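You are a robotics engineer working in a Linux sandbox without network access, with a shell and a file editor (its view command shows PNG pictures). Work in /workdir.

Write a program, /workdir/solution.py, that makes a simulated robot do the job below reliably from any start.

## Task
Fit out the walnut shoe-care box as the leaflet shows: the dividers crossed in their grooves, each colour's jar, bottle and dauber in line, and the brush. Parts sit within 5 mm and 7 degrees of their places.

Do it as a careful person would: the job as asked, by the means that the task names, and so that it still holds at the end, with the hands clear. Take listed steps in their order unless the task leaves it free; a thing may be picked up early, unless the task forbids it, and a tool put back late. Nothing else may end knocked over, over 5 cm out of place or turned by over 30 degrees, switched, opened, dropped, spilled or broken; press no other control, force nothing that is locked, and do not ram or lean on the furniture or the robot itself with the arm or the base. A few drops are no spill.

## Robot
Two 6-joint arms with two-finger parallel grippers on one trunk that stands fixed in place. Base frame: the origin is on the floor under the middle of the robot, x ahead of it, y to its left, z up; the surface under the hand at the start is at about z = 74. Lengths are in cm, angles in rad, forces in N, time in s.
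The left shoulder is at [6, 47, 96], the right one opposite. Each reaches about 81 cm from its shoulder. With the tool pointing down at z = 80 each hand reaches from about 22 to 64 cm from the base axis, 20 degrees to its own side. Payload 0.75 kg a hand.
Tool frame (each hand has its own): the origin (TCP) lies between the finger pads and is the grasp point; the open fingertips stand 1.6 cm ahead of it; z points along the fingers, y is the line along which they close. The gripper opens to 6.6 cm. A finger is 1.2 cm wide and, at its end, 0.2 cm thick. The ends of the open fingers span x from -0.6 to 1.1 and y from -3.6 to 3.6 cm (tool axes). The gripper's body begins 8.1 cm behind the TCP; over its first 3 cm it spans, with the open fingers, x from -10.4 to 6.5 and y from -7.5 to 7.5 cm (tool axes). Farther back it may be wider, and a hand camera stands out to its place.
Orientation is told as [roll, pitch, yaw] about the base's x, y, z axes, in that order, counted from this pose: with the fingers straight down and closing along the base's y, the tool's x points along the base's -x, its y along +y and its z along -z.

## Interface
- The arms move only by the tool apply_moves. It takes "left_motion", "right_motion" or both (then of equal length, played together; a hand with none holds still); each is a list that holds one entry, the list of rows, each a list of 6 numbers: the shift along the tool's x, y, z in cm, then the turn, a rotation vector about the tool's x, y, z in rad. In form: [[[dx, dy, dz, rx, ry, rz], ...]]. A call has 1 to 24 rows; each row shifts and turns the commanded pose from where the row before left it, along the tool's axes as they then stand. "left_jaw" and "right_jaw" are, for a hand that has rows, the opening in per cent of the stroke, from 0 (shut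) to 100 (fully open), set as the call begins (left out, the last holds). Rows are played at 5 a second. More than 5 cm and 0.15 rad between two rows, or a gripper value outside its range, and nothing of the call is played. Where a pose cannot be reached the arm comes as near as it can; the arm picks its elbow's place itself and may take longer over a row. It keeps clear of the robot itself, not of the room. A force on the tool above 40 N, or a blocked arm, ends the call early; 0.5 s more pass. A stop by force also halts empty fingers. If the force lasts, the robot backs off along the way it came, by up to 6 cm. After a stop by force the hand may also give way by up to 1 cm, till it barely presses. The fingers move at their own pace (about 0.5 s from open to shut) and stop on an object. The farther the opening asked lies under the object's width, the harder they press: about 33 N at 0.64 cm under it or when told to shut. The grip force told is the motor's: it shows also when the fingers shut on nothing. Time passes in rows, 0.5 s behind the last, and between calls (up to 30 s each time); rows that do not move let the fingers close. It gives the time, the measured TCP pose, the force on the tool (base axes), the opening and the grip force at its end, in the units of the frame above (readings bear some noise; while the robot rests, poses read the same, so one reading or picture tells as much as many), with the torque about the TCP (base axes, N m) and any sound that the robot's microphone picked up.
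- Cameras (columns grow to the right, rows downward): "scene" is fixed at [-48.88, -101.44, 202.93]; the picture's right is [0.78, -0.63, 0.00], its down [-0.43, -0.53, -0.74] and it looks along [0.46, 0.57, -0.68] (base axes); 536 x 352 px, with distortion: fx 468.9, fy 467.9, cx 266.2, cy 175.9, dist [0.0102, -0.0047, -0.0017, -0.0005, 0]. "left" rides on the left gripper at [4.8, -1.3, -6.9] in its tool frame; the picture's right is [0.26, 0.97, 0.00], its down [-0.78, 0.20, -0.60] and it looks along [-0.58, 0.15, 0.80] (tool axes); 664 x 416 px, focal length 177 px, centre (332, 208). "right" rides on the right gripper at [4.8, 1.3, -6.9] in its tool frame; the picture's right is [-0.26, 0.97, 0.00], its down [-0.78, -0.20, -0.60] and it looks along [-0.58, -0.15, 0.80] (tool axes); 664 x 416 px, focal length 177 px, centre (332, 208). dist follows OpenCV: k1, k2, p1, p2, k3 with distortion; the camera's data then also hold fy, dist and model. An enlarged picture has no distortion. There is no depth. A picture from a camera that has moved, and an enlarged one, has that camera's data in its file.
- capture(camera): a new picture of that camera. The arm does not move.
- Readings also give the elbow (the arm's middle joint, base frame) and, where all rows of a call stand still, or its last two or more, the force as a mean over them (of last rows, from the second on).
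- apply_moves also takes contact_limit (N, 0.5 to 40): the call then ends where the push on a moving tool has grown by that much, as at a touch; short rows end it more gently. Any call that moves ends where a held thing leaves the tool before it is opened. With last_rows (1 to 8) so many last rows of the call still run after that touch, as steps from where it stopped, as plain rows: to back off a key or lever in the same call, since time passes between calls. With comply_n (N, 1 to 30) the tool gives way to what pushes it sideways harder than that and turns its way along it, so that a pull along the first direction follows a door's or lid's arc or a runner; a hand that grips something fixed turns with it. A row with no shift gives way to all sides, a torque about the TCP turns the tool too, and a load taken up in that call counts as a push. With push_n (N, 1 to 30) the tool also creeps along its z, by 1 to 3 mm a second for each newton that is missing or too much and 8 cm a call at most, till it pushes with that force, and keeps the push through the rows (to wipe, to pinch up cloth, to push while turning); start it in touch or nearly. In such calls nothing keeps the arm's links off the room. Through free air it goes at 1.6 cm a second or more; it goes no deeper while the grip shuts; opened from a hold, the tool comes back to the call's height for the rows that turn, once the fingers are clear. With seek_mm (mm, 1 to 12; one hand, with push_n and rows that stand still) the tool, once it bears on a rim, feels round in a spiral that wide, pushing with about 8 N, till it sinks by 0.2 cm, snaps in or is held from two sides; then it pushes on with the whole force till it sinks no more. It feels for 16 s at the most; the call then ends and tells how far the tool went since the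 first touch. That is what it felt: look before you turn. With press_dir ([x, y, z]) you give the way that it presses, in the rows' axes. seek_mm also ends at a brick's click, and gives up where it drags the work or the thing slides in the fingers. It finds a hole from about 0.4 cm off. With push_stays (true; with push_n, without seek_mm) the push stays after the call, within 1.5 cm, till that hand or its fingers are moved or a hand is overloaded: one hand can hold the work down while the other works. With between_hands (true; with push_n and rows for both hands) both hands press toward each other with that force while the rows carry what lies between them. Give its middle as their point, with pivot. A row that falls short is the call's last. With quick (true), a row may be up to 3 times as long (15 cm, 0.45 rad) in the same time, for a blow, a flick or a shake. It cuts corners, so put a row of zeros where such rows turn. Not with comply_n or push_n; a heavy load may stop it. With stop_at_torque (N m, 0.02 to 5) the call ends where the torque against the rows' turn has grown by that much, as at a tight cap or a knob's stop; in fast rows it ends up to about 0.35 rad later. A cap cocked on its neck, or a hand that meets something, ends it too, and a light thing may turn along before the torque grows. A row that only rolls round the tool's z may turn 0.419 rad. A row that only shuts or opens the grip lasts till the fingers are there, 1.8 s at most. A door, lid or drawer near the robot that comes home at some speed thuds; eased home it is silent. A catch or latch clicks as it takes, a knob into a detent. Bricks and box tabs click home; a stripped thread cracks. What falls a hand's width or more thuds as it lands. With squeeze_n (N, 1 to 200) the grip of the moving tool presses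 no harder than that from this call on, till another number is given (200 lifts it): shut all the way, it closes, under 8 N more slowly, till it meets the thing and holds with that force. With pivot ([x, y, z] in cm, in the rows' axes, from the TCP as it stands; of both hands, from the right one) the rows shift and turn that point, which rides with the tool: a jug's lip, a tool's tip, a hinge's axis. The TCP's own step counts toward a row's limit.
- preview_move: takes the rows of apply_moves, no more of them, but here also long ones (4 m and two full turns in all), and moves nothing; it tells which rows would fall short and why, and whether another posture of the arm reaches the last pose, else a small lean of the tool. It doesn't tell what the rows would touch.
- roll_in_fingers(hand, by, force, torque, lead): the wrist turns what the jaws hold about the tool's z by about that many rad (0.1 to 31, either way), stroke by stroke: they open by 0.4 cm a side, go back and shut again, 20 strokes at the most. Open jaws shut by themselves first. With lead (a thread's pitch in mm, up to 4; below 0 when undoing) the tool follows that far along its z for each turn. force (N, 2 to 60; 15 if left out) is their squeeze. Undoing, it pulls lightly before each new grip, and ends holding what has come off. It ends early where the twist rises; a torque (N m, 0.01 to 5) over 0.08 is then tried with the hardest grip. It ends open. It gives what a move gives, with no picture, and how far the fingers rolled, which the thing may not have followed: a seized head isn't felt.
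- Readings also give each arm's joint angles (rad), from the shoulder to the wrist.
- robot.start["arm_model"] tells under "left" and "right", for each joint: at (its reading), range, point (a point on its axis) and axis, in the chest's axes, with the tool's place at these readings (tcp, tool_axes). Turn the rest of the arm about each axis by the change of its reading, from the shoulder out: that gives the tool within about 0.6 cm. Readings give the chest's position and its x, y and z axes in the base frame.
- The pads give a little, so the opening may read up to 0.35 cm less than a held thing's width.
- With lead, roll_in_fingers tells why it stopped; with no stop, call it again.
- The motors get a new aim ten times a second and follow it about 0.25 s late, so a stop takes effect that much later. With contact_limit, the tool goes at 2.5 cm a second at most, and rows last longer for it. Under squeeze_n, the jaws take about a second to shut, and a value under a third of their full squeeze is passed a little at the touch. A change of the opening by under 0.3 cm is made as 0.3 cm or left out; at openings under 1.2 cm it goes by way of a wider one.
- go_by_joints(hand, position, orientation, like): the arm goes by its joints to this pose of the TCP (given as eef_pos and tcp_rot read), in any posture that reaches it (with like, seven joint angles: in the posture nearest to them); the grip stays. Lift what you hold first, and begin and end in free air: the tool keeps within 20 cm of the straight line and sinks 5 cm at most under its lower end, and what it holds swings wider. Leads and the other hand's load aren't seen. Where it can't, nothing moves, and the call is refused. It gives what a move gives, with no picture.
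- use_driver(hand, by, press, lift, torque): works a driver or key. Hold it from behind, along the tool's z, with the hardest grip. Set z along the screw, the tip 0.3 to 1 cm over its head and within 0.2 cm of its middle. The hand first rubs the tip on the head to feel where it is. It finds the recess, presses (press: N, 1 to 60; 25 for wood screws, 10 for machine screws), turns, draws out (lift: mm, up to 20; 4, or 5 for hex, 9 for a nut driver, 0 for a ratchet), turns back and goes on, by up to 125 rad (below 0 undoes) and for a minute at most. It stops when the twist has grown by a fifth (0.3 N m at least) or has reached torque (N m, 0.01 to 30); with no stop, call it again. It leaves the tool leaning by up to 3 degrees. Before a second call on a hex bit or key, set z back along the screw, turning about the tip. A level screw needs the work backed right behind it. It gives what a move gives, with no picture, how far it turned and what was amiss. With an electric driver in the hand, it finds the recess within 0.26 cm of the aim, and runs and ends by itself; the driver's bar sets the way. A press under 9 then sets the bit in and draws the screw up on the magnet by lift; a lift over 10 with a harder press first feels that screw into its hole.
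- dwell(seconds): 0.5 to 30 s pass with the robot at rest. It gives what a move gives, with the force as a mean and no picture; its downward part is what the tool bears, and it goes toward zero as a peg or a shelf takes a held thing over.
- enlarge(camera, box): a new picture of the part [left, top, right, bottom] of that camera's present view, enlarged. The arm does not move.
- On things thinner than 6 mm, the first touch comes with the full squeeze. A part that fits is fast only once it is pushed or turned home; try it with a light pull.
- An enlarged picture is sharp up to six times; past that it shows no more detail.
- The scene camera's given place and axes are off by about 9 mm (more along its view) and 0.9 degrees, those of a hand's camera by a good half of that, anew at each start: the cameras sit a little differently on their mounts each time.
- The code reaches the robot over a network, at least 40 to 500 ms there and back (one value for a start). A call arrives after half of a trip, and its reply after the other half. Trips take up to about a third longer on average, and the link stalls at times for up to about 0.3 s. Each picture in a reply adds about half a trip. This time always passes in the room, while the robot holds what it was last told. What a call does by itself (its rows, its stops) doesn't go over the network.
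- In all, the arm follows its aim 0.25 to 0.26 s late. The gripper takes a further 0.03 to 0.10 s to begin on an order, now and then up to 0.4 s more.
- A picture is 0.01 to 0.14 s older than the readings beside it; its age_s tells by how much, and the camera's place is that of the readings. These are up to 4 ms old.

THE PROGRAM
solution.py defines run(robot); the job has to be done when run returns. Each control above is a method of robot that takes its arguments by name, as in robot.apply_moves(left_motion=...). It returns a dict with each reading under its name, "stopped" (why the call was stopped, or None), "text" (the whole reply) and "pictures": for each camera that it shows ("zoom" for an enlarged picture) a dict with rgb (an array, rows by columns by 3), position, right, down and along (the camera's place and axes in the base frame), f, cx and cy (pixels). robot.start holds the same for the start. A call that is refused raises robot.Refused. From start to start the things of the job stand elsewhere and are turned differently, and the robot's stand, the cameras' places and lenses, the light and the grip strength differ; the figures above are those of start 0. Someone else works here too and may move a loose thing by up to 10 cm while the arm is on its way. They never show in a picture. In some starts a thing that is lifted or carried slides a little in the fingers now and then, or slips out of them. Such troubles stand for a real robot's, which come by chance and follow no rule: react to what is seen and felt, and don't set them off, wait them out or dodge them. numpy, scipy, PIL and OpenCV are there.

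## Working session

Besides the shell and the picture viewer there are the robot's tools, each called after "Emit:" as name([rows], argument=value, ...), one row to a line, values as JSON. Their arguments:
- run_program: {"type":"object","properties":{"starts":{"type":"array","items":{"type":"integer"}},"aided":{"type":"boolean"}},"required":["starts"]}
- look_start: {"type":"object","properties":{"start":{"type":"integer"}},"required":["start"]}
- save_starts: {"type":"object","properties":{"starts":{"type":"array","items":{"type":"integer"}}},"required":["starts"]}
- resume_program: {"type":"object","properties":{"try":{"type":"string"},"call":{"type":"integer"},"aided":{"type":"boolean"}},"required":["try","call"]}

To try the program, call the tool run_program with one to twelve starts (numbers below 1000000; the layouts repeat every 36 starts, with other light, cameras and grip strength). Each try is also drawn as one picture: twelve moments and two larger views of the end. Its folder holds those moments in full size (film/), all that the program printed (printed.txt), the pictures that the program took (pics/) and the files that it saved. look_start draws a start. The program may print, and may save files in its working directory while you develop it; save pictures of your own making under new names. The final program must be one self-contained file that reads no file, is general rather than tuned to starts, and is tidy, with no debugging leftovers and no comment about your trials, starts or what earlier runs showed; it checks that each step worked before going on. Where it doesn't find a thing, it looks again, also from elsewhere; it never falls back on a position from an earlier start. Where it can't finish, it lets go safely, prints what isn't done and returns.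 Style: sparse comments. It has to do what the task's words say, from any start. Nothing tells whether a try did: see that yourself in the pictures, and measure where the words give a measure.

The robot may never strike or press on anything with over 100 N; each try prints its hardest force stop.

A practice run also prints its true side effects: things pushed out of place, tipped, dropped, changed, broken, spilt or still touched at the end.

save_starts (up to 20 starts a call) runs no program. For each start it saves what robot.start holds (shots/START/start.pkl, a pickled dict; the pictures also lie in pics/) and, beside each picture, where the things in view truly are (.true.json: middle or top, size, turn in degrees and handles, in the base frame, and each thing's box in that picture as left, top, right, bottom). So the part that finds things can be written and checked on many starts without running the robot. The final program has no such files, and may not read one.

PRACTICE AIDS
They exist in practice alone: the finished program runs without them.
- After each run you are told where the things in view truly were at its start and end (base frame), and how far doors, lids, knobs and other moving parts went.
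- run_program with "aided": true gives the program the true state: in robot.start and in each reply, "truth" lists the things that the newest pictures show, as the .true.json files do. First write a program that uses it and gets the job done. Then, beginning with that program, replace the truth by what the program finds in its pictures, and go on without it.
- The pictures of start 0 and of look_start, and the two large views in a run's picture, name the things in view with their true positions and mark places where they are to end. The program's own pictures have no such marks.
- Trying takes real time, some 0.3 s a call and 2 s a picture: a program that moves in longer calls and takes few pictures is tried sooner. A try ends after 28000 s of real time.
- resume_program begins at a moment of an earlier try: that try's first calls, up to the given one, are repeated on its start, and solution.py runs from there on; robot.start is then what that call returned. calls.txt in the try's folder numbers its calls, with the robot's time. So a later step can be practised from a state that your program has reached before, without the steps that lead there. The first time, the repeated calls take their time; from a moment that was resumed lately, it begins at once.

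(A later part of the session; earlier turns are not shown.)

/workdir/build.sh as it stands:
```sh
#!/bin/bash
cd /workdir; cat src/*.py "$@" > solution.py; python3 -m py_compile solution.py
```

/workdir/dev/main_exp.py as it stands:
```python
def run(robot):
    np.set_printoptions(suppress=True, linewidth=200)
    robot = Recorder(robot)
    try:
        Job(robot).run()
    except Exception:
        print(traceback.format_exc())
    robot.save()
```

Emit:
run_program(starts=[1000,1001,1002,1003,1004,1005,1006,1007,1008,1009])

```text
start 1000: the program ran to its end; ended at 1056 s after 505 calls; force stops 0; side effects: none; picture: runs/030_start1000/film.png
truly, at the start (base frame, cm): walnut shoe-care box middle [41.5, -7.0, 76.2], turned -91.0 degrees; long divider middle [27.0, -1.4, 76.5], turned -91.0 degrees; short divider middle [28.1, -27.3, 76.5], turned 12.0 degrees; short divider middle [29.0, -31.4, 76.5], turned 12.0 degrees; short divider middle [29.9, -35.5, 76.5], turned 12.0 degrees; black polish jar middle [55.0, -5.7, 76.6], turned 64.0 degrees; black tint bottle middle [49.5, 16.3, 78.2], turned 79.0 degrees; black dauber middle [54.4, -41.0, 79.8], turned -90.0 degrees; brown polish jar middle [39.7, 23.8, 76.6], turned -101.0 degrees; brown tint bottle middle [38.6, 15.6, 78.2], turned 179.0 degrees; brown dauber middle [46.0, -41.0, 79.8], turned -90.0 degrees; red polish jar middle [56.2, 10.1, 76.6], turned -91.0 degrees; red tint bottle middle [59.7, 31.6, 78.2], turned -85.0 degrees; red dauber middle [41.8, -41.0, 79.8], turned -90.0 degrees; blue polish jar middle [29.1, 15.1, 76.6], turned -166.0 degrees; blue tint bottle middle [57.1, 3.0, 78.2], turned 151.0 degrees
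truly, at the end (base frame, cm): walnut shoe-care box middle [41.3, -7.3, 76.2], turned -90.0 degrees; long divider middle [40.2, -4.5, 76.7], turned -90.0 degrees; short divider middle [40.1, -10.3, 76.7], turned 0.0 degrees; short divider middle [40.2, -4.6, 76.7], turned -180.0 degrees; short divider middle [40.2, 1.2, 76.7], turned 180.0 degrees; black polish jar middle [37.3, 4.3, 77.6], turned 93.0 degrees; black tint bottle middle [43.1, 4.0, 79.2], turned 62.0 degrees; black dauber middle [47.4, 4.2, 80.2], turned -121.0 degrees; brown polish jar middle [37.5, -1.9, 77.6], turned -132.0 degrees; brown tint bottle middle [43.1, -1.8, 79.2], turned 133.0 degrees; brown dauber middle [47.4, -1.6, 80.2], turned -1.0 degrees; red polish jar middle [37.4, -7.6, 77.6], turned -122.0 degrees; red tint bottle middle [43.2, -7.6, 79.2], turned -161.0 degrees; red dauber middle [47.5, -7.5, 80.2], turned -60.0 degrees; blue polish jar middle [37.1, -13.1, 77.6], turned -92.0 degrees; blue tint bottle middle [43.4, -13.5, 79.2], turned 105.0 degrees
The box is fitted out.

start 1001: the program ran to its end; ended at 1082 s after 513 calls; force stops 0; side effects: none; picture: runs/030_start1001/film.png
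truly, at the start (base frame, cm): walnut shoe-care box middle [51.5, 1.8, 76.2], turned -90.0 degrees; long divider middle [36.5, 1.4, 76.5], turned -105.0 degrees; short divider middle [41.7, -22.3, 76.5], turned -5.0 degrees; short divider middle [41.3, -26.5, 76.5], turned -5.0 degrees; short divider middle [41.0, -30.7, 76.5], turned -5.0 degrees; black polish jar middle [73.8, 32.1, 76.6], turned 17.0 degrees; black tint bottle middle [38.9, 23.5, 78.2], turned -109.0 degrees; black dauber middle [66.5, -27.9, 79.8], turned -96.0 degrees; brown polish jar middle [49.3, 34.0, 76.6], turned -9.0 degrees; brown tint bottle middle [60.0, 31.2, 78.2], turned -109.0 degrees; brown dauber middle [58.2, -27.0, 79.8], turned -96.0 degrees; red polish jar middle [64.8, -4.8, 76.6], turned 105.0 degrees; red tint bottle middle [61.2, 23.5, 78.2], turned -68.0 degrees; red dauber middle [54.0, -26.6, 79.8], turned -96.0 degrees; blue polish jar middle [50.2, 26.1, 76.6], turned 157.0 degrees; blue tint bottle middle [65.3, 15.5, 78.2], turned 55.0 degrees
truly, at the end (base frame, cm): walnut shoe-care box middle [51.6, 1.8, 76.2], turned -90.0 degrees; long divider middle [50.5, 4.6, 76.7], turned -90.0 degrees; short divider middle [50.5, -1.2, 76.7], turned 0.0 degrees; short divider middle [50.5, 4.6, 76.7], turned 0.0 degrees; short divider middle [50.5, 10.3, 76.7], turned 180.0 degrees; black polish jar middle [47.7, 13.4, 77.6], turned 75.0 degrees; black tint bottle middle [53.4, 13.2, 79.2], turned -63.0 degrees; black dauber middle [57.9, 13.2, 80.2], turned -36.0 degrees; brown polish jar middle [47.8, 7.4, 77.6], turned -40.0 degrees; brown tint bottle middle [53.6, 7.4, 79.2], turned -124.0 degrees; brown dauber middle [57.9, 7.5, 80.2], turned -158.0 degrees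; red polish jar middle [47.5, 1.7, 77.6], turned 165.0 degrees; red tint bottle middle [53.6, 1.7, 79.2], turned -53.0 degrees; red dauber middle [57.9, 1.7, 80.2], turned -172.0 degrees; blue polish jar middle [47.8, -4.4, 77.6], turned -113.0 degrees; blue tint bottle middle [53.6, -4.3, 79.2], turned 55.0 degrees
The box is fitted out.

start 1002: the program ran to its end; ended at 999 s after 512 calls; force stops 0; side effects: none; picture: runs/030_start1002/film.png
truly, at the start (base frame, cm): walnut shoe-care box middle [41.9, -12.5, 76.2], turned -89.0 degrees; long divider middle [26.4, -14.8, 76.5], turned -91.0 degrees; short divider middle [36.3, -32.9, 76.5], turned -26.0 degrees; short divider middle [34.5, -36.7, 76.5], turned -26.0 degrees; short divider middle [32.6, -40.5, 76.5], turned -26.0 degrees; black polish jar middle [47.2, 11.1, 76.6], turned -132.0 degrees; black tint bottle middle [55.2, -2.4, 78.2], turned -87.0 degrees; black dauber middle [60.9, -39.2, 79.8], turned -65.0 degrees; brown polish jar middle [24.6, 3.4, 76.6], turned -22.0 degrees; brown tint bottle middle [55.4, 13.5, 78.2], turned -40.0 degrees; brown dauber middle [53.3, -42.8, 79.8], turned -65.0 degrees; red polish jar middle [55.3, 5.4, 76.6], turned -50.0 degrees; red tint bottle middle [28.9, 14.3, 78.2], turned 179.0 degrees; red dauber middle [49.5, -44.6, 79.8], turned -65.0 degrees; blue polish jar middle [36.8, 10.0, 76.6], turned -67.0 degrees; blue tint bottle middle [60.7, -16.5, 78.2], turned 81.0 degrees
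truly, at the end (base frame, cm): walnut shoe-care box middle [42.0, -12.5, 76.2], turned -89.0 degrees; long divider middle [40.8, -9.8, 76.7], turned -90.0 degrees; short divider middle [40.9, -15.5, 76.7], turned 0.0 degrees; short divider middle [40.8, -9.7, 76.7], turned 1.0 degrees; short divider middle [40.8, -4.0, 76.7], turned -179.0 degrees; black polish jar middle [38.0, -1.3, 77.6], turned -148.0 degrees; black tint bottle middle [43.9, -0.9, 79.2], turned -117.0 degrees; black dauber middle [48.1, -1.0, 80.2], turned -4.0 degrees; brown polish jar middle [38.2, -6.9, 77.6], turned -7.0 degrees; brown tint bottle middle [43.8, -7.0, 79.2], turned -100.0 degrees; brown dauber middle [48.1, -6.8, 80.2], turned -4.0 degrees; red polish jar middle [38.0, -12.8, 77.6], turned -50.0 degrees; red tint bottle middle [43.7, -12.5, 79.2], turned 103.0 degrees; red dauber middle [48.2, -12.6, 80.2], turned -20.0 degrees; blue polish jar middle [38.1, -18.5, 77.6], turned -172.0 degrees; blue tint bottle middle [44.0, -18.5, 79.2], turned 35.0 degrees
The box is fitted out.

start 1003: the program ran to its end; ended at 1084 s after 524 calls; force stops 0; side effects: none; picture: runs/030_start1003/film.png
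truly, at the start (base frame, cm): walnut shoe-care box middle [40.8, -1.5, 76.2], turned -93.0 degrees; long divider middle [26.6, -5.7, 76.5], turned -81.0 degrees; short divider middle [28.4, -25.1, 76.5], turned -3.0 degrees; short divider middle [28.2, -29.3, 76.5], turned -3.0 degrees; short divider middle [28.0, -33.5, 76.5], turned -3.0 degrees; black polish jar middle [44.3, 20.7, 76.6], turned 91.0 degrees; black tint bottle middle [36.4, 26.3, 78.2], turned -44.0 degrees; black dauber middle [54.1, -35.0, 79.8], turned -85.0 degrees; brown polish jar middle [28.2, 15.1, 76.6], turned 100.0 degrees; brown tint bottle middle [62.0, 25.0, 78.2], turned 84.0 degrees; brown dauber middle [45.8, -35.8, 79.8], turned -85.0 degrees; red polish jar middle [56.5, 3.3, 76.6], turned -46.0 degrees; red tint bottle middle [26.1, 27.3, 78.2], turned 55.0 degrees; red dauber middle [41.6, -36.2, 79.8], turned -85.0 degrees; blue polish jar middle [58.2, 36.5, 76.6], turned -52.0 degrees; blue tint bottle middle [47.9, 28.7, 78.2], turned -105.0 degrees
truly, at the end (base frame, cm): walnut shoe-care box middle [40.7, -1.5, 76.2], turned -93.0 degrees; long divider middle [39.8, 1.3, 76.7], turned -93.0 degrees; short divider middle [39.5, -4.5, 76.7], turned -3.0 degrees; short divider middle [39.7, 1.2, 76.7], turned 177.0 degrees; short divider middle [40.1, 7.1, 76.7], turned 177.0 degrees; black polish jar middle [37.4, 10.0, 77.6], turned 73.0 degrees; black tint bottle middle [43.1, 9.6, 79.2], turned -62.0 degrees; black dauber middle [47.4, 9.6, 80.2], turned -147.0 degrees; brown polish jar middle [37.1, 4.2, 77.6], turned 108.0 degrees; brown tint bottle middle [42.9, 4.0, 79.2], turned 51.0 degrees; brown dauber middle [47.2, 3.7, 80.2], turned 65.0 degrees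; red polish jar middle [36.9, -1.5, 77.6], turned -19.0 degrees; red tint bottle middle [42.7, -1.9, 79.2], turned -54.0 degrees; red dauber middle [46.8, -2.0, 80.2], turned -104.0 degrees; blue polish jar middle [36.7, -7.6, 77.6], turned -129.0 degrees; blue tint bottle middle [42.4, -7.7, 79.2], turned 117.0 degrees
The box is fitted out.

start 1004: the program ran to its end; ended at 1024 s after 481 calls; force stops 0; side effects: none; picture: runs/030_start1004/film.png
truly, at the start (base frame, cm): walnut shoe-care box middle [48.0, -3.1, 76.2], turned -90.0 degrees; long divider middle [34.7, -2.9, 76.5], turned -81.0 degrees; short divider middle [34.0, -21.5, 76.5], turned 0.0 degrees; short divider middle [34.0, -25.7, 76.5], turned 0.0 degrees; short divider middle [34.0, -29.9, 76.5], turned 0.0 degrees; black polish jar middle [68.5, 29.8, 76.6], turned 32.0 degrees; black tint bottle middle [42.6, 25.2, 78.2], turned 11.0 degrees; black dauber middle [58.2, -35.3, 79.8], turned -95.0 degrees; brown polish jar middle [31.9, 18.6, 76.6], turned 169.0 degrees; brown tint bottle middle [63.5, 5.5, 78.2], turned 56.0 degrees; brown dauber middle [49.8, -34.6, 79.8], turned -95.0 degrees; red polish jar middle [60.6, 14.2, 76.6], turned 116.0 degrees; red tint bottle middle [26.8, 29.5, 78.2], turned -174.0 degrees; red dauber middle [45.6, -34.2, 79.8], turned -95.0 degrees; blue polish jar middle [42.5, 16.8, 76.6], turned -64.0 degrees; blue tint bottle middle [52.9, 27.7, 78.2], turned 26.0 degrees
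truly, at the end (base frame, cm): walnut shoe-care box middle [48.0, -2.9, 76.2], turned -90.0 degrees; long divider middle [46.9, -0.2, 76.7], turned -90.0 degrees; short divider middle [47.0, -6.0, 76.7], turned 0.0 degrees; short divider middle [46.9, -0.2, 76.7], turned -180.0 degrees; short divider middle [46.9, 5.6, 76.7], turned 0.0 degrees; black polish jar middle [44.3, 8.5, 77.6], turned -43.0 degrees; black tint bottle middle [49.7, 8.7, 79.2], turned 26.0 degrees; black dauber middle [54.3, 8.6, 80.2], turned -140.0 degrees; brown polish jar middle [44.3, 2.5, 77.6], turned -131.0 degrees; brown tint bottle middle [49.9, 2.6, 79.2], turned -4.0 degrees; brown dauber middle [54.3, 2.8, 80.2], turned 70.0 degrees; red polish jar middle [44.2, -3.0, 77.6], turned 100.0 degrees; red tint bottle middle [49.9, -3.0, 79.2], turned -55.0 degrees; red dauber middle [54.3, -3.0, 80.2], turned 39.0 degrees; blue polish jar middle [44.3, -9.0, 77.6], turned 161.0 degrees; blue tint bottle middle [50.1, -8.9, 79.2], turned 69.0 degrees
The box is fitted out.

start 1005: the program ran to its end; ended at 698 s after 246 calls; force stops 0; side effects: none; picture: runs/030_start1005/film.png
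truly, at the start (base frame, cm): walnut shoe-care box middle [48.9, -3.0, 76.2], turned 89.0 degrees; long divider middle [27.2, 4.0, 76.5], turned -80.0 degrees; short divider middle [28.6, -14.5, 76.5], turned 5.0 degrees; short divider middle [29.0, -18.7, 76.5], turned 5.0 degrees; short divider middle [29.4, -22.9, 76.5], turned 5.0 degrees; black polish jar middle [44.2, 24.7, 76.6], turned 171.0 degrees; black tint bottle middle [35.0, 34.6, 78.2], turned 17.0 degrees; black dauber middle [53.6, -26.1, 79.8], turned -88.0 degrees; brown polish jar middle [27.4, 20.9, 76.6], turned -122.0 degrees; brown tint bottle middle [59.9, 37.1, 78.2], turned -79.0 degrees; brown dauber middle [45.2, -26.4, 79.8], turned -88.0 degrees; red polish jar middle [52.3, 21.1, 76.6], turned 58.0 degrees; red tint bottle middle [25.6, 32.2, 78.2], turned 116.0 degrees; red dauber middle [41.0, -26.5, 79.8], turned -88.0 degrees; blue polish jar middle [35.6, 25.9, 76.6], turned -62.0 degrees; blue tint bottle middle [62.2, 28.4, 78.2], turned -59.0 degrees
truly, at the end (base frame, cm): walnut shoe-care box middle [48.9, -3.0, 76.2], turned 89.0 degrees; long divider middle [27.2, 4.0, 76.5], turned -80.0 degrees; short divider middle [28.6, -14.5, 76.5], turned 5.0 degrees; short divider middle [29.0, -18.7, 76.5], turned 5.0 degrees; short divider middle [29.4, -22.9, 76.5], turned 5.0 degrees; black polish jar middle [44.2, 24.7, 76.6], turned 171.0 degrees; black tint bottle middle [35.0, 34.6, 78.2], turned 17.0 degrees; black dauber middle [53.6, -26.1, 79.8], turned -88.0 degrees; brown polish jar middle [27.4, 20.9, 76.6], turned -122.0 degrees; brown tint bottle middle [59.9, 37.1, 78.2], turned -79.0 degrees; brown dauber middle [45.2, -26.4, 79.8], turned -88.0 degrees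; red polish jar middle [52.3, 21.1, 76.6], turned 58.0 degrees; red tint bottle middle [25.6, 32.2, 78.2], turned 116.0 degrees; red dauber middle [41.0, -26.5, 79.8], turned -88.0 degrees; blue polish jar middle [35.6, 25.9, 76.6], turned -62.0 degrees; blue tint bottle middle [62.2, 28.4, 78.2], turned -59.0 degrees
Not in place: long divider, short divider, short divider, short divider, black jar, brown jar, red jar, blue jar, black bottle, brown bottle, red bottle, blue bottle, black dauber, brown dauber, red dauber, blue dauber, brush

start 1006: the program ran to its end; ended at 987 s after 474 calls; force stops 0; side effects: none; picture: runs/030_start1006/film.png
truly, at the start (base frame, cm): walnut shoe-care box middle [42.0, -8.3, 76.2], turned -88.0 degrees; long divider middle [28.8, -14.0, 76.5], turned -95.0 degrees; short divider middle [33.1, -30.6, 76.5], turned -22.0 degrees; short divider middle [31.5, -34.5, 76.5], turned -22.0 degrees; short divider middle [29.9, -38.4, 76.5], turned -22.0 degrees; black polish jar middle [58.5, -0.2, 76.6], turned 96.0 degrees; black tint bottle middle [57.8, 28.3, 78.2], turned -37.0 degrees; black dauber middle [56.1, -37.1, 79.8], turned -90.0 degrees; brown polish jar middle [27.5, 19.0, 76.6], turned 51.0 degrees; brown tint bottle middle [42.4, 25.0, 78.2], turned -141.0 degrees; brown dauber middle [47.7, -37.1, 79.8], turned -90.0 degrees; red polish jar middle [50.7, 11.4, 76.6], turned 11.0 degrees; red tint bottle middle [24.8, 34.9, 78.2], turned 117.0 degrees; red dauber middle [43.5, -37.1, 79.8], turned -90.0 degrees; blue polish jar middle [39.8, 15.1, 76.6], turned -53.0 degrees; blue tint bottle middle [62.2, 9.0, 78.2], turned 175.0 degrees
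truly, at the end (base frame, cm): walnut shoe-care box middle [42.0, -8.3, 76.2], turned -88.0 degrees; long divider middle [40.8, -5.6, 76.7], turned -88.0 degrees; short divider middle [41.0, -11.4, 76.7], turned 2.0 degrees; short divider middle [40.8, -5.7, 76.7], turned 2.0 degrees; short divider middle [40.6, 0.2, 76.7], turned -178.0 degrees; black polish jar middle [37.7, 3.2, 77.6], turned 156.0 degrees; black tint bottle middle [43.5, 3.2, 79.2], turned -65.0 degrees; black dauber middle [47.9, 3.2, 80.2], turned -133.0 degrees; brown polish jar middle [37.9, -2.9, 77.6], turned -23.0 degrees; brown tint bottle middle [43.7, -2.8, 79.2], turned 144.0 degrees; brown dauber middle [48.0, -2.5, 80.2], turned -133.0 degrees; red polish jar middle [38.2, -8.8, 77.6], turned -18.0 degrees; red tint bottle middle [44.1, -8.6, 79.2], turned -32.0 degrees; red dauber middle [48.2, -8.2, 80.2], turned -58.0 degrees; blue polish jar middle [38.4, -14.6, 77.6], turned -157.0 degrees; blue tint bottle middle [44.1, -14.5, 79.2], turned 176.0 degrees
The box is fitted out.

start 1007: the program ran to its end; ended at 974 s after 496 calls; force stops 0; side effects: none; picture: runs/030_start1007/film.png
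truly, at the start (base frame, cm): walnut shoe-care box middle [48.5, -8.2, 76.2], turned -90.0 degrees; long divider middle [33.7, -13.9, 76.5], turned -99.0 degrees; short divider middle [37.8, -30.5, 76.5], turned 1.0 degrees; short divider middle [37.9, -34.7, 76.5], turned 1.0 degrees; short divider middle [38.0, -38.9, 76.5], turned 1.0 degrees; black polish jar middle [46.9, 14.9, 76.6], turned -92.0 degrees; black tint bottle middle [28.4, 6.0, 78.2], turned -25.0 degrees; black dauber middle [64.7, -39.2, 79.8], turned -107.0 degrees; brown polish jar middle [38.0, 13.8, 76.6], turned -91.0 degrees; brown tint bottle middle [56.9, 21.5, 78.2], turned 147.0 degrees; brown dauber middle [56.6, -36.8, 79.8], turned -107.0 degrees; red polish jar middle [62.3, 10.9, 76.6], turned -55.0 degrees; red tint bottle middle [32.2, 27.1, 78.2], turned -57.0 degrees; red dauber middle [52.6, -35.6, 79.8], turned -107.0 degrees; blue polish jar middle [43.7, 25.4, 76.6], turned -131.0 degrees; blue tint bottle middle [69.6, 21.0, 78.2], turned -45.0 degrees
truly, at the end (base frame, cm): walnut shoe-care box middle [48.4, -8.2, 76.2], turned -90.0 degrees; long divider middle [47.3, -5.5, 76.7], turned -91.0 degrees; short divider middle [47.3, -11.3, 76.7], turned 0.0 degrees; short divider middle [47.3, -5.5, 76.7], turned 0.0 degrees; short divider middle [47.4, 0.3, 76.7], turned 180.0 degrees; black polish jar middle [44.7, 3.0, 77.6], turned -107.0 degrees; black tint bottle middle [50.3, 3.1, 79.2], turned -55.0 degrees; black dauber middle [54.8, 3.1, 80.2], turned -137.0 degrees; brown polish jar middle [44.6, -2.7, 77.6], turned -151.0 degrees; brown tint bottle middle [50.4, -2.6, 79.2], turned 86.0 degrees; brown dauber middle [54.6, -2.6, 80.2], turned -32.0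 degrees; red polish jar middle [44.4, -8.4, 77.6], turned -85.0 degrees; red tint bottle middle [50.3, -8.6, 79.2], turned 152.0 degrees; red dauber middle [54.5, -8.3, 80.2], turned -47.0 degrees; blue polish jar middle [44.6, -14.4, 77.6], turned 94.0 degrees; blue tint bottle middle [50.1, -14.2, 79.2], turned -76.0 degrees
The box is fitted out.

start 1008: the program ran to its end; ended at 894 s after 459 calls; force stops 0; side effects: none; picture: runs/030_start1008/film.png
truly, at the start (base frame, cm): walnut shoe-care box middle [43.0, -8.0, 76.2], turned -90.0 degrees; long divider middle [25.8, -10.9, 76.5], turned -94.0 degrees; short divider middle [28.1, -32.3, 76.5], turned -3.0 degrees; short divider middle [27.9, -36.5, 76.5], turned -3.0 degrees; short divider middle [27.6, -40.7, 76.5], turned -3.0 degrees; black polish jar middle [56.8, -21.6, 76.6], turned 23.0 degrees; black tint bottle middle [25.5, 10.1, 78.2], turned 83.0 degrees; black dauber middle [54.5, -39.0, 79.8], turned -81.0 degrees; brown polish jar middle [30.6, 20.2, 76.6], turned 4.0 degrees; brown tint bottle middle [53.9, 16.7, 78.2], turned 4.0 degrees; brown dauber middle [46.2, -40.2, 79.8], turned -81.0 degrees; red polish jar middle [58.2, 5.3, 76.6], turned 99.0 degrees; red tint bottle middle [27.1, 31.8, 78.2], turned -30.0 degrees; red dauber middle [42.1, -40.9, 79.8], turned -81.0 degrees; blue polish jar middle [42.8, 13.6, 76.6], turned 11.0 degrees; blue tint bottle middle [37.3, 22.5, 78.2], turned -10.0 degrees
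truly, at the end (base frame, cm): walnut shoe-care box middle [43.0, -8.1, 76.2], turned -90.0 degrees; long divider middle [41.9, -5.4, 76.7], turned 90.0 degrees; short divider middle [41.9, -11.2, 76.7], turned 0.0 degrees; short divider middle [41.9, -5.4, 76.7], turned -180.0 degrees; short divider middle [41.8, 0.4, 76.7], turned -180.0 degrees; black polish jar middle [38.9, 3.4, 77.6], turned 68.0 degrees; black tint bottle middle [44.7, 3.4, 79.2], turned 54.0 degrees; black dauber middle [49.1, 3.3, 80.2], turned -6.0 degrees; brown polish jar middle [39.2, -2.7, 77.6], turned -71.0 degrees; brown tint bottle middle [44.8, -2.5, 79.2], turned -26.0 degrees; brown dauber middle [49.2, -2.4, 80.2], turned -6.0 degrees; red polish jar middle [39.1, -8.2, 77.6], turned 21.0 degrees; red tint bottle middle [44.8, -8.5, 79.2], turned -179.0 degrees; red dauber middle [49.3, -8.3, 80.2], turned -21.0 degrees; blue polish jar middle [39.1, -14.2, 77.6], turned -108.0 degrees; blue tint bottle middle [44.8, -14.1, 79.2], turned -159.0 degrees
The box is fitted out.

start 1009: the program ran to its end; ended at 847 s after 451 calls; force stops 0; side effects: none; picture: runs/030_start1009/film.png
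truly, at the start (base frame, cm): walnut shoe-care box middle [42.5, -3.6, 76.2], turned -82.0 degrees; long divider middle [26.3, -1.4, 76.5], turned -86.0 degrees; short divider middle [31.1, -25.8, 76.5], turned 11.0 degrees; short divider middle [31.9, -29.9, 76.5], turned 11.0 degrees; short divider middle [32.7, -34.0, 76.5], turned 11.0 degrees; black polish jar middle [42.1, 17.6, 76.6], turned -109.0 degrees; black tint bottle middle [31.1, 25.7, 78.2], turned 136.0 degrees; black dauber middle [56.8, -31.3, 79.8], turned -72.0 degrees; brown polish jar middle [26.9, 15.7, 76.6], turned 118.0 degrees; brown tint bottle middle [66.6, 21.2, 78.2], turned 167.0 degrees; brown dauber middle [48.8, -33.9, 79.8], turned -72.0 degrees; red polish jar middle [56.8, 5.2, 76.6], turned -18.0 degrees; red tint bottle middle [25.2, 33.7, 78.2], turned 83.0 degrees; red dauber middle [44.8, -35.2, 79.8], turned -72.0 degrees; blue polish jar middle [51.7, 25.7, 76.6], turned -166.0 degrees; blue tint bottle middle [40.8, 28.8, 78.2], turned 119.0 degrees
truly, at the end (base frame, cm): walnut shoe-care box middle [42.5, -3.6, 76.2], turned -82.0 degrees; long divider middle [41.0, -1.0, 76.7], turned -82.0 degrees; short divider middle [41.8, -6.7, 76.7], turned 8.0 degrees; short divider middle [41.0, -1.0, 76.7], turned -172.0 degrees; short divider middle [40.3, 4.7, 76.7], turned -173.0 degrees; black polish jar middle [37.1, 7.1, 77.6], turned -116.0 degrees; black tint bottle middle [42.7, 8.0, 79.2], turned 133.0 degrees; black dauber middle [47.2, 8.6, 80.2], turned 26.0 degrees; brown polish jar middle [37.7, 1.3, 77.6], turned 96.0 degrees; brown tint bottle middle [43.8, 2.2, 79.2], turned 172.0 degrees; brown dauber middle [47.8, 2.8, 80.2], turned 60.0 degrees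; red polish jar middle [38.8, -4.3, 77.6], turned -10.0 degrees; red tint bottle middle [44.2, -3.6, 79.2], turned -59.0 degrees; red dauber middle [48.7, -3.0, 80.2], turned -5.0 degrees; blue polish jar middle [39.4, -10.1, 77.6], turned 66.0 degrees; blue tint bottle middle [45.1, -9.3, 79.2], turned -39.0 degrees
The box is fitted out.
```

View /workdir/runs/030_start1005/film.png

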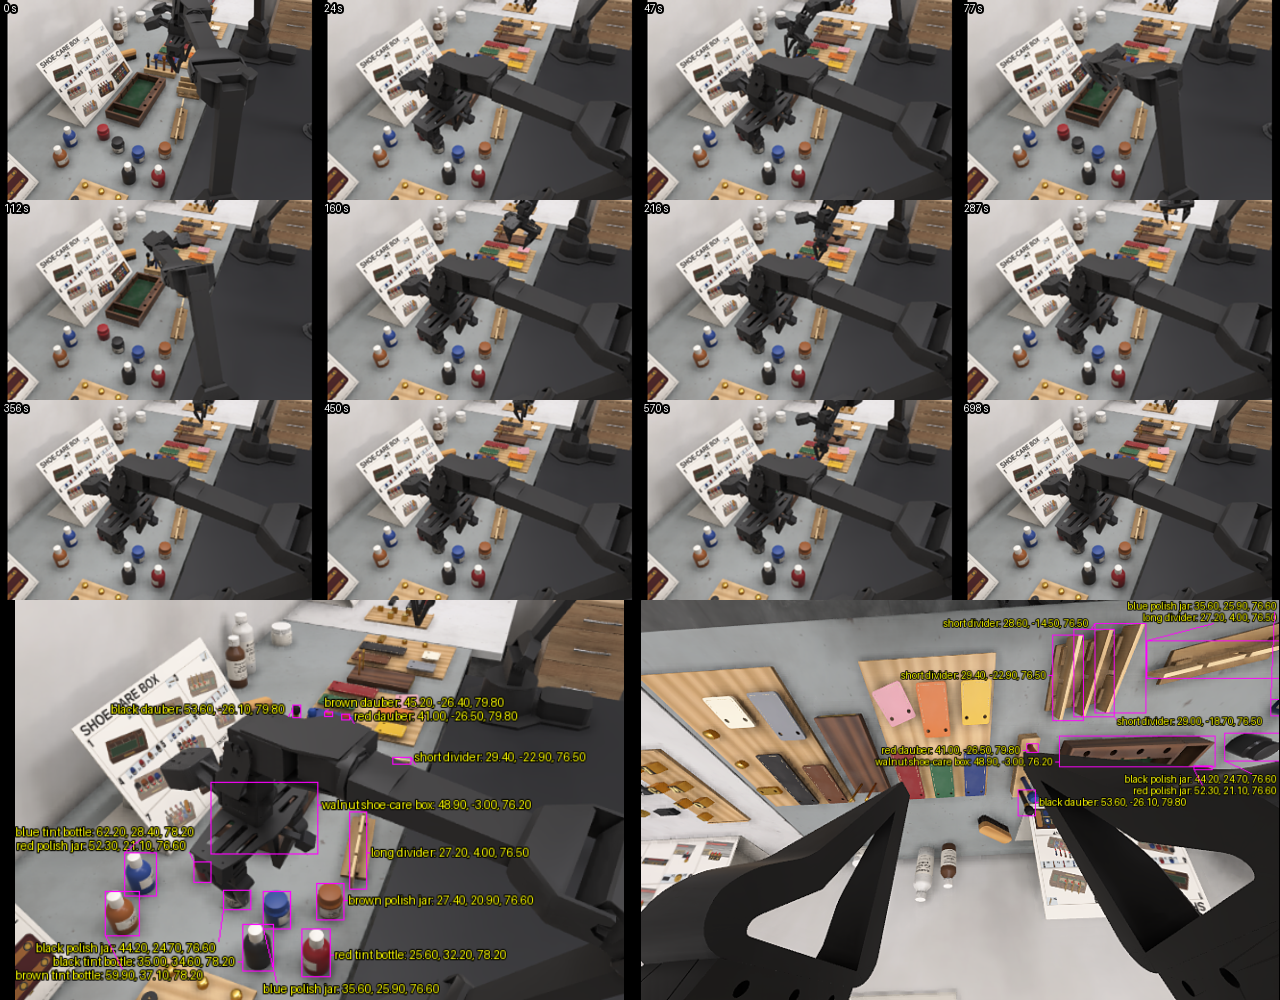

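```bash
cd /workdir; ls runs/030_start1005 runs/030_start1005/pics | head -30; ls runs/030_start1005/pics | wc -l; cut -c1-200 runs/030_start1005/calls.txt | sed -n '1,20p;60,110p'; ls runs | grep -E "start(33|69|5|14)$"
```

```text
runs/030_start1005:
calls.txt
film
film.png
pics
printed.txt
solution.py

runs/030_start1005/pics:
000_left.json
000_left.png
000_right.json
000_right.png
000_scene.json
000_scene.png
004_left.json
004_left.png
006_left.json
006_left.png
009_left.json
009_left.png
011_left.json
011_left.png
014_left.json
014_left.png
016_left.json
016_left.png
020_right.json
020_right.png
023_right.json
168
1 3.6 s apply_moves
2 5.6 s apply_moves
3 5.7 s capture
4 8.4 s apply_moves
5 8.5 s capture
6 11.4 s apply_moves
7 11.5 s capture
8 14.1 s apply_moves
9 14.2 s capture
10 17.9 s apply_moves
11 18.0 s capture
12 20.3 s apply_moves
13 20.4 s capture
14 23.7 s apply_moves
15 27.3 s apply_moves
16 27.4 s capture
17 30.1 s apply_moves
18 30.2 s capture
19 33.1 s apply_moves
20 33.2 s capture
60 147.2 s apply_moves
61 147.2 s capture
62 159.7 s apply_moves
63 165.1 s apply_moves
64 166.7 s apply_moves
65 166.8 s capture
66 179.3 s apply_moves
67 180.1 s apply_moves
68 180.2 s capture
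69 191.2 s apply_moves
70 194.9 s apply_moves
71 195.0 s capture
72 197.7 s apply_moves
73 197.8 s capture
74 200.6 s apply_moves
75 200.7 s capture
76 203.4 s apply_moves
77 203.5 s capture
78 207.2 s apply_moves
79 207.3 s capture
80 209.6 s apply_moves
81 209.7 s capture
82 212.5 s apply_moves
83 216.1 s apply_moves
84 216.2 s capture
85 218.9 s apply_moves
86 219.0 s capture
87 221.9 s apply_moves
88 222.0 s capture
89 224.6 s apply_moves
90 224.7 s capture
91 228.4 s apply_moves
92 228.5 s capture
93 230.8 s apply_moves
94 230.9 s capture
95 250.3 s apply_moves
96 252.1 s apply_moves
97 252.2 s capture
98 258.2 s apply_moves
99 262.4 s apply_moves
100 262.6 s capture
101 268.1 s apply_moves
102 268.2 s capture
103 273.8 s apply_moves
104 275.6 s apply_moves
105 275.7 s capture
106 281.4 s apply_moves
107 286.9 s apply_moves
108 288.9 s apply_moves
109 289.0 s capture
110 300.5 s apply_moves
016_start5
018_start5
019_start5
021_start14
021_start5
026_start33
027_start33
029_start69
```

```bash
cd /workdir; cp solution.py final_030.py; ./build.sh dev/hook.py dev/main_exp.py
```

```text
(no output)
```

Emit:
run_program(starts=[1005], aided=true)

```text
start 1005: the program ran to its end; ended at 1462 s after 696 calls; force stops 2, the hardest at 48 N; side effects: none; picture: runs/031_start1005/film.png
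truly, at the start (base frame, cm): walnut shoe-care box middle [48.9, -3.0, 76.2], turned 89.0 degrees; long divider middle [27.2, 4.0, 76.5], turned -80.0 degrees; short divider middle [28.6, -14.5, 76.5], turned 5.0 degrees; short divider middle [29.0, -18.7, 76.5], turned 5.0 degrees; short divider middle [29.4, -22.9, 76.5], turned 5.0 degrees; black polish jar middle [44.2, 24.7, 76.6], turned 171.0 degrees; black tint bottle middle [35.0, 34.6, 78.2], turned 17.0 degrees; black dauber middle [53.6, -26.1, 79.8], turned -88.0 degrees; brown polish jar middle [27.4, 20.9, 76.6], turned -122.0 degrees; brown tint bottle middle [59.9, 37.1, 78.2], turned -79.0 degrees; brown dauber middle [45.2, -26.4, 79.8], turned -88.0 degrees; red polish jar middle [52.3, 21.1, 76.6], turned 58.0 degrees; red tint bottle middle [25.6, 32.2, 78.2], turned 116.0 degrees; red dauber middle [41.0, -26.5, 79.8], turned -88.0 degrees; blue polish jar middle [35.6, 25.9, 76.6], turned -62.0 degrees; blue tint bottle middle [62.2, 28.4, 78.2], turned -59.0 degrees
truly, at the end (base frame, cm): walnut shoe-care box middle [48.9, -3.1, 76.2], turned 89.0 degrees; long divider middle [49.9, -5.8, 76.7], turned -91.0 degrees; short divider middle [49.9, -5.8, 76.7], turned 179.0 degrees; short divider middle [49.8, -11.6, 76.7], turned -1.0 degrees; short divider middle [50.0, 0.0, 76.7], turned 179.0 degrees; black polish jar middle [52.5, -14.5, 77.6], turned 114.0 degrees; black tint bottle middle [46.9, -14.6, 79.2], turned 121.0 degrees; black dauber middle [42.5, -14.4, 80.2], turned -75.0 degrees; brown polish jar middle [52.9, -8.7, 77.6], turned 161.0 degrees; brown tint bottle middle [47.1, -8.7, 79.2], turned 175.0 degrees; brown dauber middle [42.5, -8.6, 80.2], turned -75.0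 degrees; red polish jar middle [53.0, -3.2, 77.6], turned 117.0 degrees; red tint bottle middle [47.2, -2.9, 79.2], turned -125.0 degrees; red dauber middle [42.6, -2.8, 80.2], turned -45.0 degrees; blue polish jar middle [53.0, 2.7, 77.6], turned 162.0 degrees; blue tint bottle middle [47.2, 3.0, 79.2], turned -90.0 degrees
```

```bash
cd /workdir; grep -v "^   \[call" runs/031_start1005/log.txt | head -150 | cut -c1-170; python3 dev/judge.py '031_*'
```

```text
   box fit 0.7 0.66 782 [0.286 1.024 0.14  0.026 0.038 0.002]
   box fit 0.69 0.69 745 [-0.931  1.307 -0.56   0.01   0.036  0.039]
   box fit 0.75 0.74 687 [-0.052 -0.318  0.016 -0.006 -0.     0.   ]
   box fit 0.69 0.67 514 [ 0.102 -0.134  0.141 -0.003 -0.002 -0.   ]
   box fit 0.7 0.69 674 [ 0.186  0.35   0.114  0.005 -0.012  0.001]
   box fit 0.72 0.7 492 [-0.028 -0.029  0.145 -0.004  0.003 -0.   ]
   box fit 0.78 0.78 292 [-0.19   0.028 -0.098 -0.     0.003  0.   ]
   box fit 0.73 0.73 773 [-0.022 -0.03   0.028  0.001  0.004 -0.   ]
   box fit 0.75 0.74 675 [-0.066 -0.095 -0.014 -0.001  0.004  0.   ]
   box fit 0.68 0.62 706 [-0.016  0.014  0.037 -0.001  0.     0.001]
   box fit 0.54 0.51 655 [-0.022 -0.009 -0.051 -0.001 -0.     0.001]
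   box fit 0.73 0.7 761 [ 0.005  0.1   -0.062  0.002  0.003  0.001]
   box fit 0.73 0.63 581 [ 0.02   0.219 -0.032  0.005 -0.001  0.005]
   box fit 0.71 0.67 753 [ 0.129  0.115  0.021  0.001 -0.001  0.001]
   box fit 0.65 0.61 730 [ 0.047 -0.126  0.094 -0.     0.001  0.003]
   find long divider 1 1.05 0 [ 35.28 -18.32  76.54   0.     0.     1.  ]
   find short divider 1 1.63 0 [ 29.06 -14.74  76.64   0.     0.     1.  ]
   find short divider 1 1.66 0 [ 29.45 -18.89  76.64   0.     0.     1.  ]
   find short divider 1 1.56 0 [ 29.83 -23.07  76.65   0.     0.     1.  ]
   find black bottle 1 1.49 0 [35.56 34.36 78.21  0.    0.    1.  ]
   find brown bottle 1 1.69 0 [60.58 36.79 78.27  0.    0.    1.  ]
   find red bottle 1 1.67 0 [26.23 31.93 78.23  0.    0.    1.  ]
   find blue bottle 1 1.53 0 [62.87 28.14 78.18  0.    0.    1.  ]
   find black jar 1 1.64 0 [44.85 24.44 76.63  0.    0.    1.  ]
   find brown jar 1 1.76 0 [27.99 20.66 76.72  0.    0.    1.  ]
   find red jar 1 1.55 0 [52.96 20.87 76.61  0.    0.    1.  ]
   find blue jar 1 1.76 0 [36.14 25.57 76.72  0.    0.    1.  ]
   find black dauber 1 1.48 0 [ 54.06 -26.35  79.69   0.     0.     1.  ]
   find brown dauber 1 1.43 0 [ 45.65 -26.56  79.78   0.     0.     1.  ]
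   find red dauber 1 1.54 0 [ 41.45 -26.66  79.78   0.     0.     1.  ]
   find blue dauber 1 1.56 0 [ 49.83 -26.46  79.74   0.     0.     1.  ]
   find brush 1 1.85 0 [ 70.01 -31.78  76.4    0.     0.     1.  ]
   box fit 0.76 0.73 532 [-0.023  0.088 -0.075  0.004 -0.001 -0.   ]
   box fit 0.74 0.7 100 [-0.015  0.109 -0.074  0.003  0.001 -0.001]
   box fit 0.63 0.6 545 [-0.04   0.079 -0.102  0.002  0.004  0.   ]
   find long divider 28 -0.04 0 [ 35.44 -22.28  75.33  -0.02  -1.     0.  ]
   box fit 0.7 0.66 730 [ 0.002  0.056 -0.004  0.     0.002 -0.   ]
   find long divider 28 -0.03 0 [ 35.43 -20.67  75.36  -0.    -1.    -0.  ]
   box fit 0.7 0.68 181 [-0.018  0.069 -0.028  0.     0.002  0.001]
   find long divider 28 0.83 0 [26.69  3.64 75.87  0.01  0.68  0.73]
   box fit 0.79 0.74 388 [-0.007  0.015 -0.105 -0.     0.003  0.   ]
   find long divider 28 0.86 0 [27.74  3.82 76.48  0.    0.    1.  ]
   box fit 0.69 0.66 713 [-0.028  0.065 -0.023  0.     0.002  0.   ]
   find long divider 28 0.94 0 [27.74  3.82 76.48  0.    0.    1.  ]
   find long divider 28 1.37 0 [ 27.1  -46.76  74.36  -0.    -1.    -0.06]
   box fit 0.39 0.36 538 [ 0.233 -0.18  -0.117 -0.003 -0.003 -0.002]
  pick long divider right score 0.43 off [-0.04 -0.56  0.13  0.01 -0.02  0.  ] lean 40 cost 15.4  spare
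   down [-0.01  -0.048 -0.706 -0.019  0.009 -0.003]
   opening 0.0 [-0.01  -0.008 -0.705 -0.019  0.011 -0.004]
MISHAP the fingers missed the long divider opening 0.0 [ 27.1 -51.8  76.7]
  pick long divider right score 0.42 off [ 3.33  0.43 -0.2   0.03  3.14  0.05] lean 20 cost 14.4  spare
MISHAP something has moved opening 6.6 [ 27.  -43.4  80.1]
   box fit 0.7 0.67 317 [-0.07   0.088 -0.043  0.001  0.002  0.001]
   find long divider 28 1.26 0 [ 27.01 -46.52  74.11   0.02   1.     0.  ]
   box fit 0.48 0.46 566 [-0.008 -0.055 -0.159 -0.003  0.     0.001]
   find long divider 28 1.35 0 [ 27.03 -46.55  74.32  -0.    -1.    -0.06]
  pick long divider right score 0.42 off [ 3.39 -0.27 -0.28  0.02  3.11  0.04] lean -40 cost 15.7  spare
MISHAP something has moved opening 6.6 [ 27.3 -51.4  79.7]
  pick long divider right score 0.45 off [-0.15  0.16 -0.19 -0.06 -0.    0.02] lean 20 cost 15.8  spare
   STOP 133 stopped in row 5 (right hand): the force on the tool passed its limit at 48 N (the readings are from after the stop); the commanded pose is now the measured o
MISHAP stopped in row 5 (right hand): the force on the tool passed its limit at 48 N (the readings are from after the stop); the commanded pose is now the measured one op
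   box fit 0.71 0.69 346 [-0.027  0.082 -0.024  0.001  0.002  0.   ]
   find long divider 28 0.84 0 [ 37.53 -42.75  76.65   0.04  -0.65  -0.76]
   box fit 0.47 0.45 580 [ 0.026 -0.053 -0.111 -0.002 -0.001  0.001]
   find long divider 28 1.17 0 [ 27.37 -46.6   74.36   0.     1.     0.03]
   box fit 0.57 0.55 775 [-0.192 -0.371 -0.769 -0.013  0.005  0.001]
   find long divider 28 1.16 0 [ 27.36 -46.59  74.33   0.     1.     0.04]
  pick long divider right score 0.41 off [ 0.08  0.03  0.11 -0.02 -0.03  0.01] lean -40 cost 15.4  spare
   down [ 0.067  0.052 -0.486 -0.011  0.003 -0.   ]
   opening 0.0 [-0.011  0.008 -0.495 -0.013  0.003  0.005]
MISHAP the fingers missed the long divider opening 0.0 [ 27.5 -51.4  76.2]
   box fit 0.41 0.41 586 [ 0.022  0.012  0.028 -0.001  0.     0.001]
  pick long divider right score 0.44 off [ 0.06  0.05  0.15  0.01  0.01 -0.  ] lean 20 cost 14.6  spare
   down [-0.076 -0.004 -0.373 -0.001  0.005 -0.008]
   STOP 172 stopped in row 1 (right hand): the force on the tool passed its limit at 40 N (the readings are from after the stop); the commanded pose is now the measured o
MISHAP stopped in row 1 (right hand): the force on the tool passed its limit at 40 N (the readings are from after the stop); the commanded pose is now the measured one op
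   box fit 0.72 0.71 332 [ 0.008  0.088 -0.016  0.002  0.002 -0.001]
   find long divider 28 0.83 0 [ 36.86 -42.73  76.28  -0.08  -0.71  -0.7 ]
   box fit 0.46 0.45 590 [ 0.001 -0.074 -0.125 -0.002  0.     0.001]
   find long divider 28 0.91 0 [ 26.52 -46.63  74.28  -0.01   1.    -0.01]
   box fit 0.58 0.56 807 [ 0.039  0.001  0.019 -0.001  0.001 -0.   ]
   find long divider 28 0.95 0 [ 26.5  -46.75  74.22  -0.01  -1.    -0.09]
   find long divider 28 0.94 0 [ 26.49 -46.76  74.24  -0.01  -1.    -0.09]
   box fit 0.42 0.39 571 [-0.226 -0.066 -0.174 -0.004 -0.003  0.006]
   find long divider 28 0.82 0 [ 36.78 -42.68  75.48  -0.01  -0.81  -0.59]
   find long divider 28 1.06 0 [27.83  3.84 76.66  0.    0.    1.  ]
   box fit 0.77 0.75 728 [ 0.047  0.02   0.04   0.002  0.001 -0.001]
   box fit 0.71 0.68 616 [ 0.075 -0.054  0.061 -0.001 -0.001 -0.001]
   find long divider 28 1.65 0 [27.74  3.91 76.58  0.    0.    1.  ]
   box fit 0.64 0.64 258 [ 0.005  0.078 -0.007  0.002  0.002  0.001]
  pick long divider right score 0.61 off [ 0.04  0.01 -0.    0.    0.   -0.  ] lean 16 cost 0.6  
   down [ 0.079 -0.031 -0.094  0.001  0.003  0.002]
   opening 0.5 [ 0.135  0.041 -0.133  0.005 -0.     0.003]
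   lifted [0.46, 0.48] 88 [-0.09  -0.048  0.043  0.004 -0.02   0.004]
   held [0.68, 0.68] 89 [-0.023 -0.003  0.023 -0.    -0.01   0.003]
   box fit 0.73 0.7 224 [-0.027  0.021 -0.014  0.001  0.    -0.   ]
   hover [-0.055 -0.002  0.049 -0.005 -0.007  0.   ]
   work 3.7 2.8 left 3.01 [ 0.252 -0.249 -3.015 -0.004 -0.005  0.003]
   work 2.8 2.3 left 2.31 [ 0.123  0.05  -2.31   0.003 -0.002  0.004]
   work 2.3 -0.3 left -0.02 [ 0.116 -0.028  0.022 -0.002  0.003 -0.   ]
   box fit 0.67 0.58 594 [-0.024  0.041 -0.011  0.002  0.001  0.   ]
  placed long divider 0.77 [-0.013  0.081 -0.019  0.006 -0.     0.001]
   box fit 0.72 0.7 697 [ 0.023  0.006 -0.021  0.002  0.001  0.001]
   box fit 0.78 0.73 529 [-0.004 -0.003 -0.01   0.    -0.     0.   ]
  inspect long divider 0.67 [0.06  0.001]
   box fit 0.64 0.64 289 [0.027 0.028 0.063 0.    0.001 0.   ]
  pick short divider right score 0.62 off [ 0.1   0.12 -0.09  0.    0.   -0.01] lean 0 cost 0.4  
   down [ 0.006 -0.025 -0.129  0.001  0.002  0.004]
   opening 0.5 [ 0.006 -0.035 -0.129  0.001  0.002  0.002]
   lifted [0.57, 0.58] 53 [ 0.024 -0.024  0.057  0.005 -0.003  0.001]
   held [0.81, 0.81] 53 [ 0.039 -0.013  0.048  0.    -0.002  0.003]
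   box fit 0.67 0.6 335 [-0.026  0.01   0.015  0.     0.001  0.001]
   hover [-0.042  0.04  -0.207  0.001 -0.007 -0.001]
   work 3.7 2.8 left 2.66 [ 0.015 -0.028 -2.657 -0.001 -0.003  0.004]
   work 2.8 2.3 left 2.14 [-0.003  0.029 -2.138  0.001 -0.001  0.002]
   work 2.3 -0.3 left -0.1 [-0.001 -0.038  0.096  0.001 -0.001 -0.   ]
   box fit 0.66 0.61 426 [-0.013  0.037 -0.003 -0.001 -0.001  0.001]
  placed short divider 0.8 [ 0.018  0.02  -0.092  0.     0.003 -0.002]
  pick short divider right score 0.67 off [ 0.1   0.09 -0.08  0.    0.   -0.01] lean 16 cost 0.8  
   down [-0.004 -0.003 -0.136  0.008  0.006 -0.001]
   opening 0.5 [-0.072 -0.003 -0.145  0.002  0.006 -0.006]
   lifted [0.51, 0.52] 52 [-0.157  0.036 -0.016 -0.008 -0.011  0.004]
   held [0.71, 0.71] 52 [-0.124  0.024 -0.022 -0.004 -0.004  0.003]
   box fit 0.64 0.63 449 [-0.037  0.017 -0.003  0.     0.    -0.   ]
   hover [-0.027  0.     0.    -0.002 -0.003  0.005]
   work 3.7 2.8 left 2.65 [ 0.05   0.087 -2.648  0.002 -0.    -0.001]
   work 2.8 2.3 left 2.23 [ 0.043  0.074 -2.226 -0.    -0.    -0.001]
   work 2.3 -0.3 left 0.05 [-0.02  -0.064 -0.051 -0.001  0.004 -0.001]
   box fit 0.67 0.62 477 [-0.028 -0.006  0.02  -0.    -0.     0.   ]
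  placed short divider 0.76 [ 0.009  0.033 -0.029 -0.    -0.002 -0.002]
   box fit 0.76 0.74 54 [ 0.107  0.009  0.04   0.001 -0.002 -0.001]
  pick short divider right score 0.68 off [ 0.08  0.01 -0.18  0.    0.   -0.01] lean -24 cost 2.3  
   down [ 0.06   0.027 -0.187  0.005 -0.007 -0.002]
   opening 0.5 [ 0.052  0.017 -0.187  0.004 -0.007  0.001]
   lifted [0.68, 0.68] 100 [ 0.035  0.001  0.072 -0.005  0.001 -0.   ]
   held [0.78, 0.78] 100 [-0.    -0.009  0.042 -0.001 -0.002  0.001]
   box fit 0.67 0.65 440 [-0.026  0.004 -0.    -0.     0.002 -0.001]
   hover [ 0.034 -0.091 -0.533 -0.003 -0.001 -0.002]
   work 3.7 2.8 left 2.57 [ 0.128  0.123 -2.567  0.007 -0.004  0.001]
   work 2.8 2.3 left 2.0 [ 0.17   0.226 -2.005  0.007 -0.004 -0.001]
   work 2.3 -0.3 left -0.08 [ 0.027  0.128  0.08   0.004  0.    -0.005]
   box fit 0.68 0.64 528 [-0.084 -0.067 -0.004  0.001  0.002  0.002]
  placed short divider 0.81 [ 0.088  0.067 -0.091 -0.    -0.011 -0.003]
   box fit 0.72 0.71 679 [ 0.011 -0.059 -0.015  0.001  0.001  0.002]
   box fit 0.76 0.72 519 [ 0.018 -0.032  0.     0.     0.     0.001]
  inspect short divider 0.77 [0.057 0.004]
  inspect short divider 0.72 [0.087 0.006]
  inspect short divider 0.67 [0.102 0.003]
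   box fit 0.71 0.68 82 [ 0.081 -0.055  0.097 -0.002 -0.001  0.001]
  pick black jar left score 0.53 off [ 0.02  0.12 -0.04  0.    0.    0.  ] lean 0 cost 2.6 relay 
== 031_start1005 | The box is fitted out.
    62 find long divider 28 -0.03 0 [ 35.43 -20.67  75.36  -0.    -1.    -0.  ]
    65 find long divider 28 0.83 0 [26.69  3.64 75.87  0.01  0.68  0.73]
    68 find long divider 28 0.86 0 [27.74  3.82 76.48  0.    0.    1.  ]
    71 find long divider 28 0.94 0 [27.74  3.82 76.48  0.    0.    1.  ]
    84 find long divider 28 1.37 0 [ 27.1  -46.76  74.36  -0.    -1.    -0.06]
    90 MISHAP the fingers missed the long divider opening 0.0 [ 27.1 -51.8  76.7]
    93 MISHAP something has moved opening 6.6 [ 27.  -43.4  80.1]
    98 find long divider 28 1.26 0 [ 27.01 -46.52  74.11   0.02   1.     0.  ]
    101 find long divider 28 1.35 0 [ 27.03 -46.55  74.32  -0.    -1.    -0.06]
    104 MISHAP something has moved opening 6.6 [ 27.3 -51.4  79.7]
    107 STOP 133 stopped in row 5 (right hand): the force on the tool passed its limit at 48 N (the readings are from after the stop); the
    108 MISHAP stopped in row 5 (right hand): the force on the tool passed its limit at 48 N (the readings are from after the stop); the c
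    113 find long divider 28 0.84 0 [ 37.53 -42.75  76.65   0.04  -0.65  -0.76]
    116 find long divider 28 1.17 0 [ 27.37 -46.6   74.36   0.     1.     0.03]
    119 find long divider 28 1.16 0 [ 27.36 -46.59  74.33   0.     1.     0.04]
    124 MISHAP the fingers missed the long divider opening 0.0 [ 27.5 -51.4  76.2]
    129 STOP 172 stopped in row 1 (right hand): the force on the tool passed its limit at 40 N (the readings are from after the stop); the
    130 MISHAP stopped in row 1 (right hand): the force on the tool passed its limit at 40 N (the readings are from after the stop); the c
    135 find long divider 28 0.83 0 [ 36.86 -42.73  76.28  -0.08  -0.71  -0.7 ]
    138 find long divider 28 0.91 0 [ 26.52 -46.63  74.28  -0.01   1.    -0.01]
    141 find long divider 28 0.95 0 [ 26.5  -46.75  74.22  -0.01  -1.    -0.09]
    143 find long divider 28 0.94 0 [ 26.49 -46.76  74.24  -0.01  -1.    -0.09]
    146 find long divider 28 0.82 0 [ 36.78 -42.68  75.48  -0.01  -0.81  -0.59]
    159 find long divider 28 1.06 0 [27.83  3.84 76.66  0.    0.    1.  ]
    165 find long divider 28 1.65 0 [27.74  3.91 76.58  0.    0.    1.  ]
    worst [(0.21, 'red polish jar', 0), (0.24, 'black polish jar', 0)] max tilt 0 13
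```

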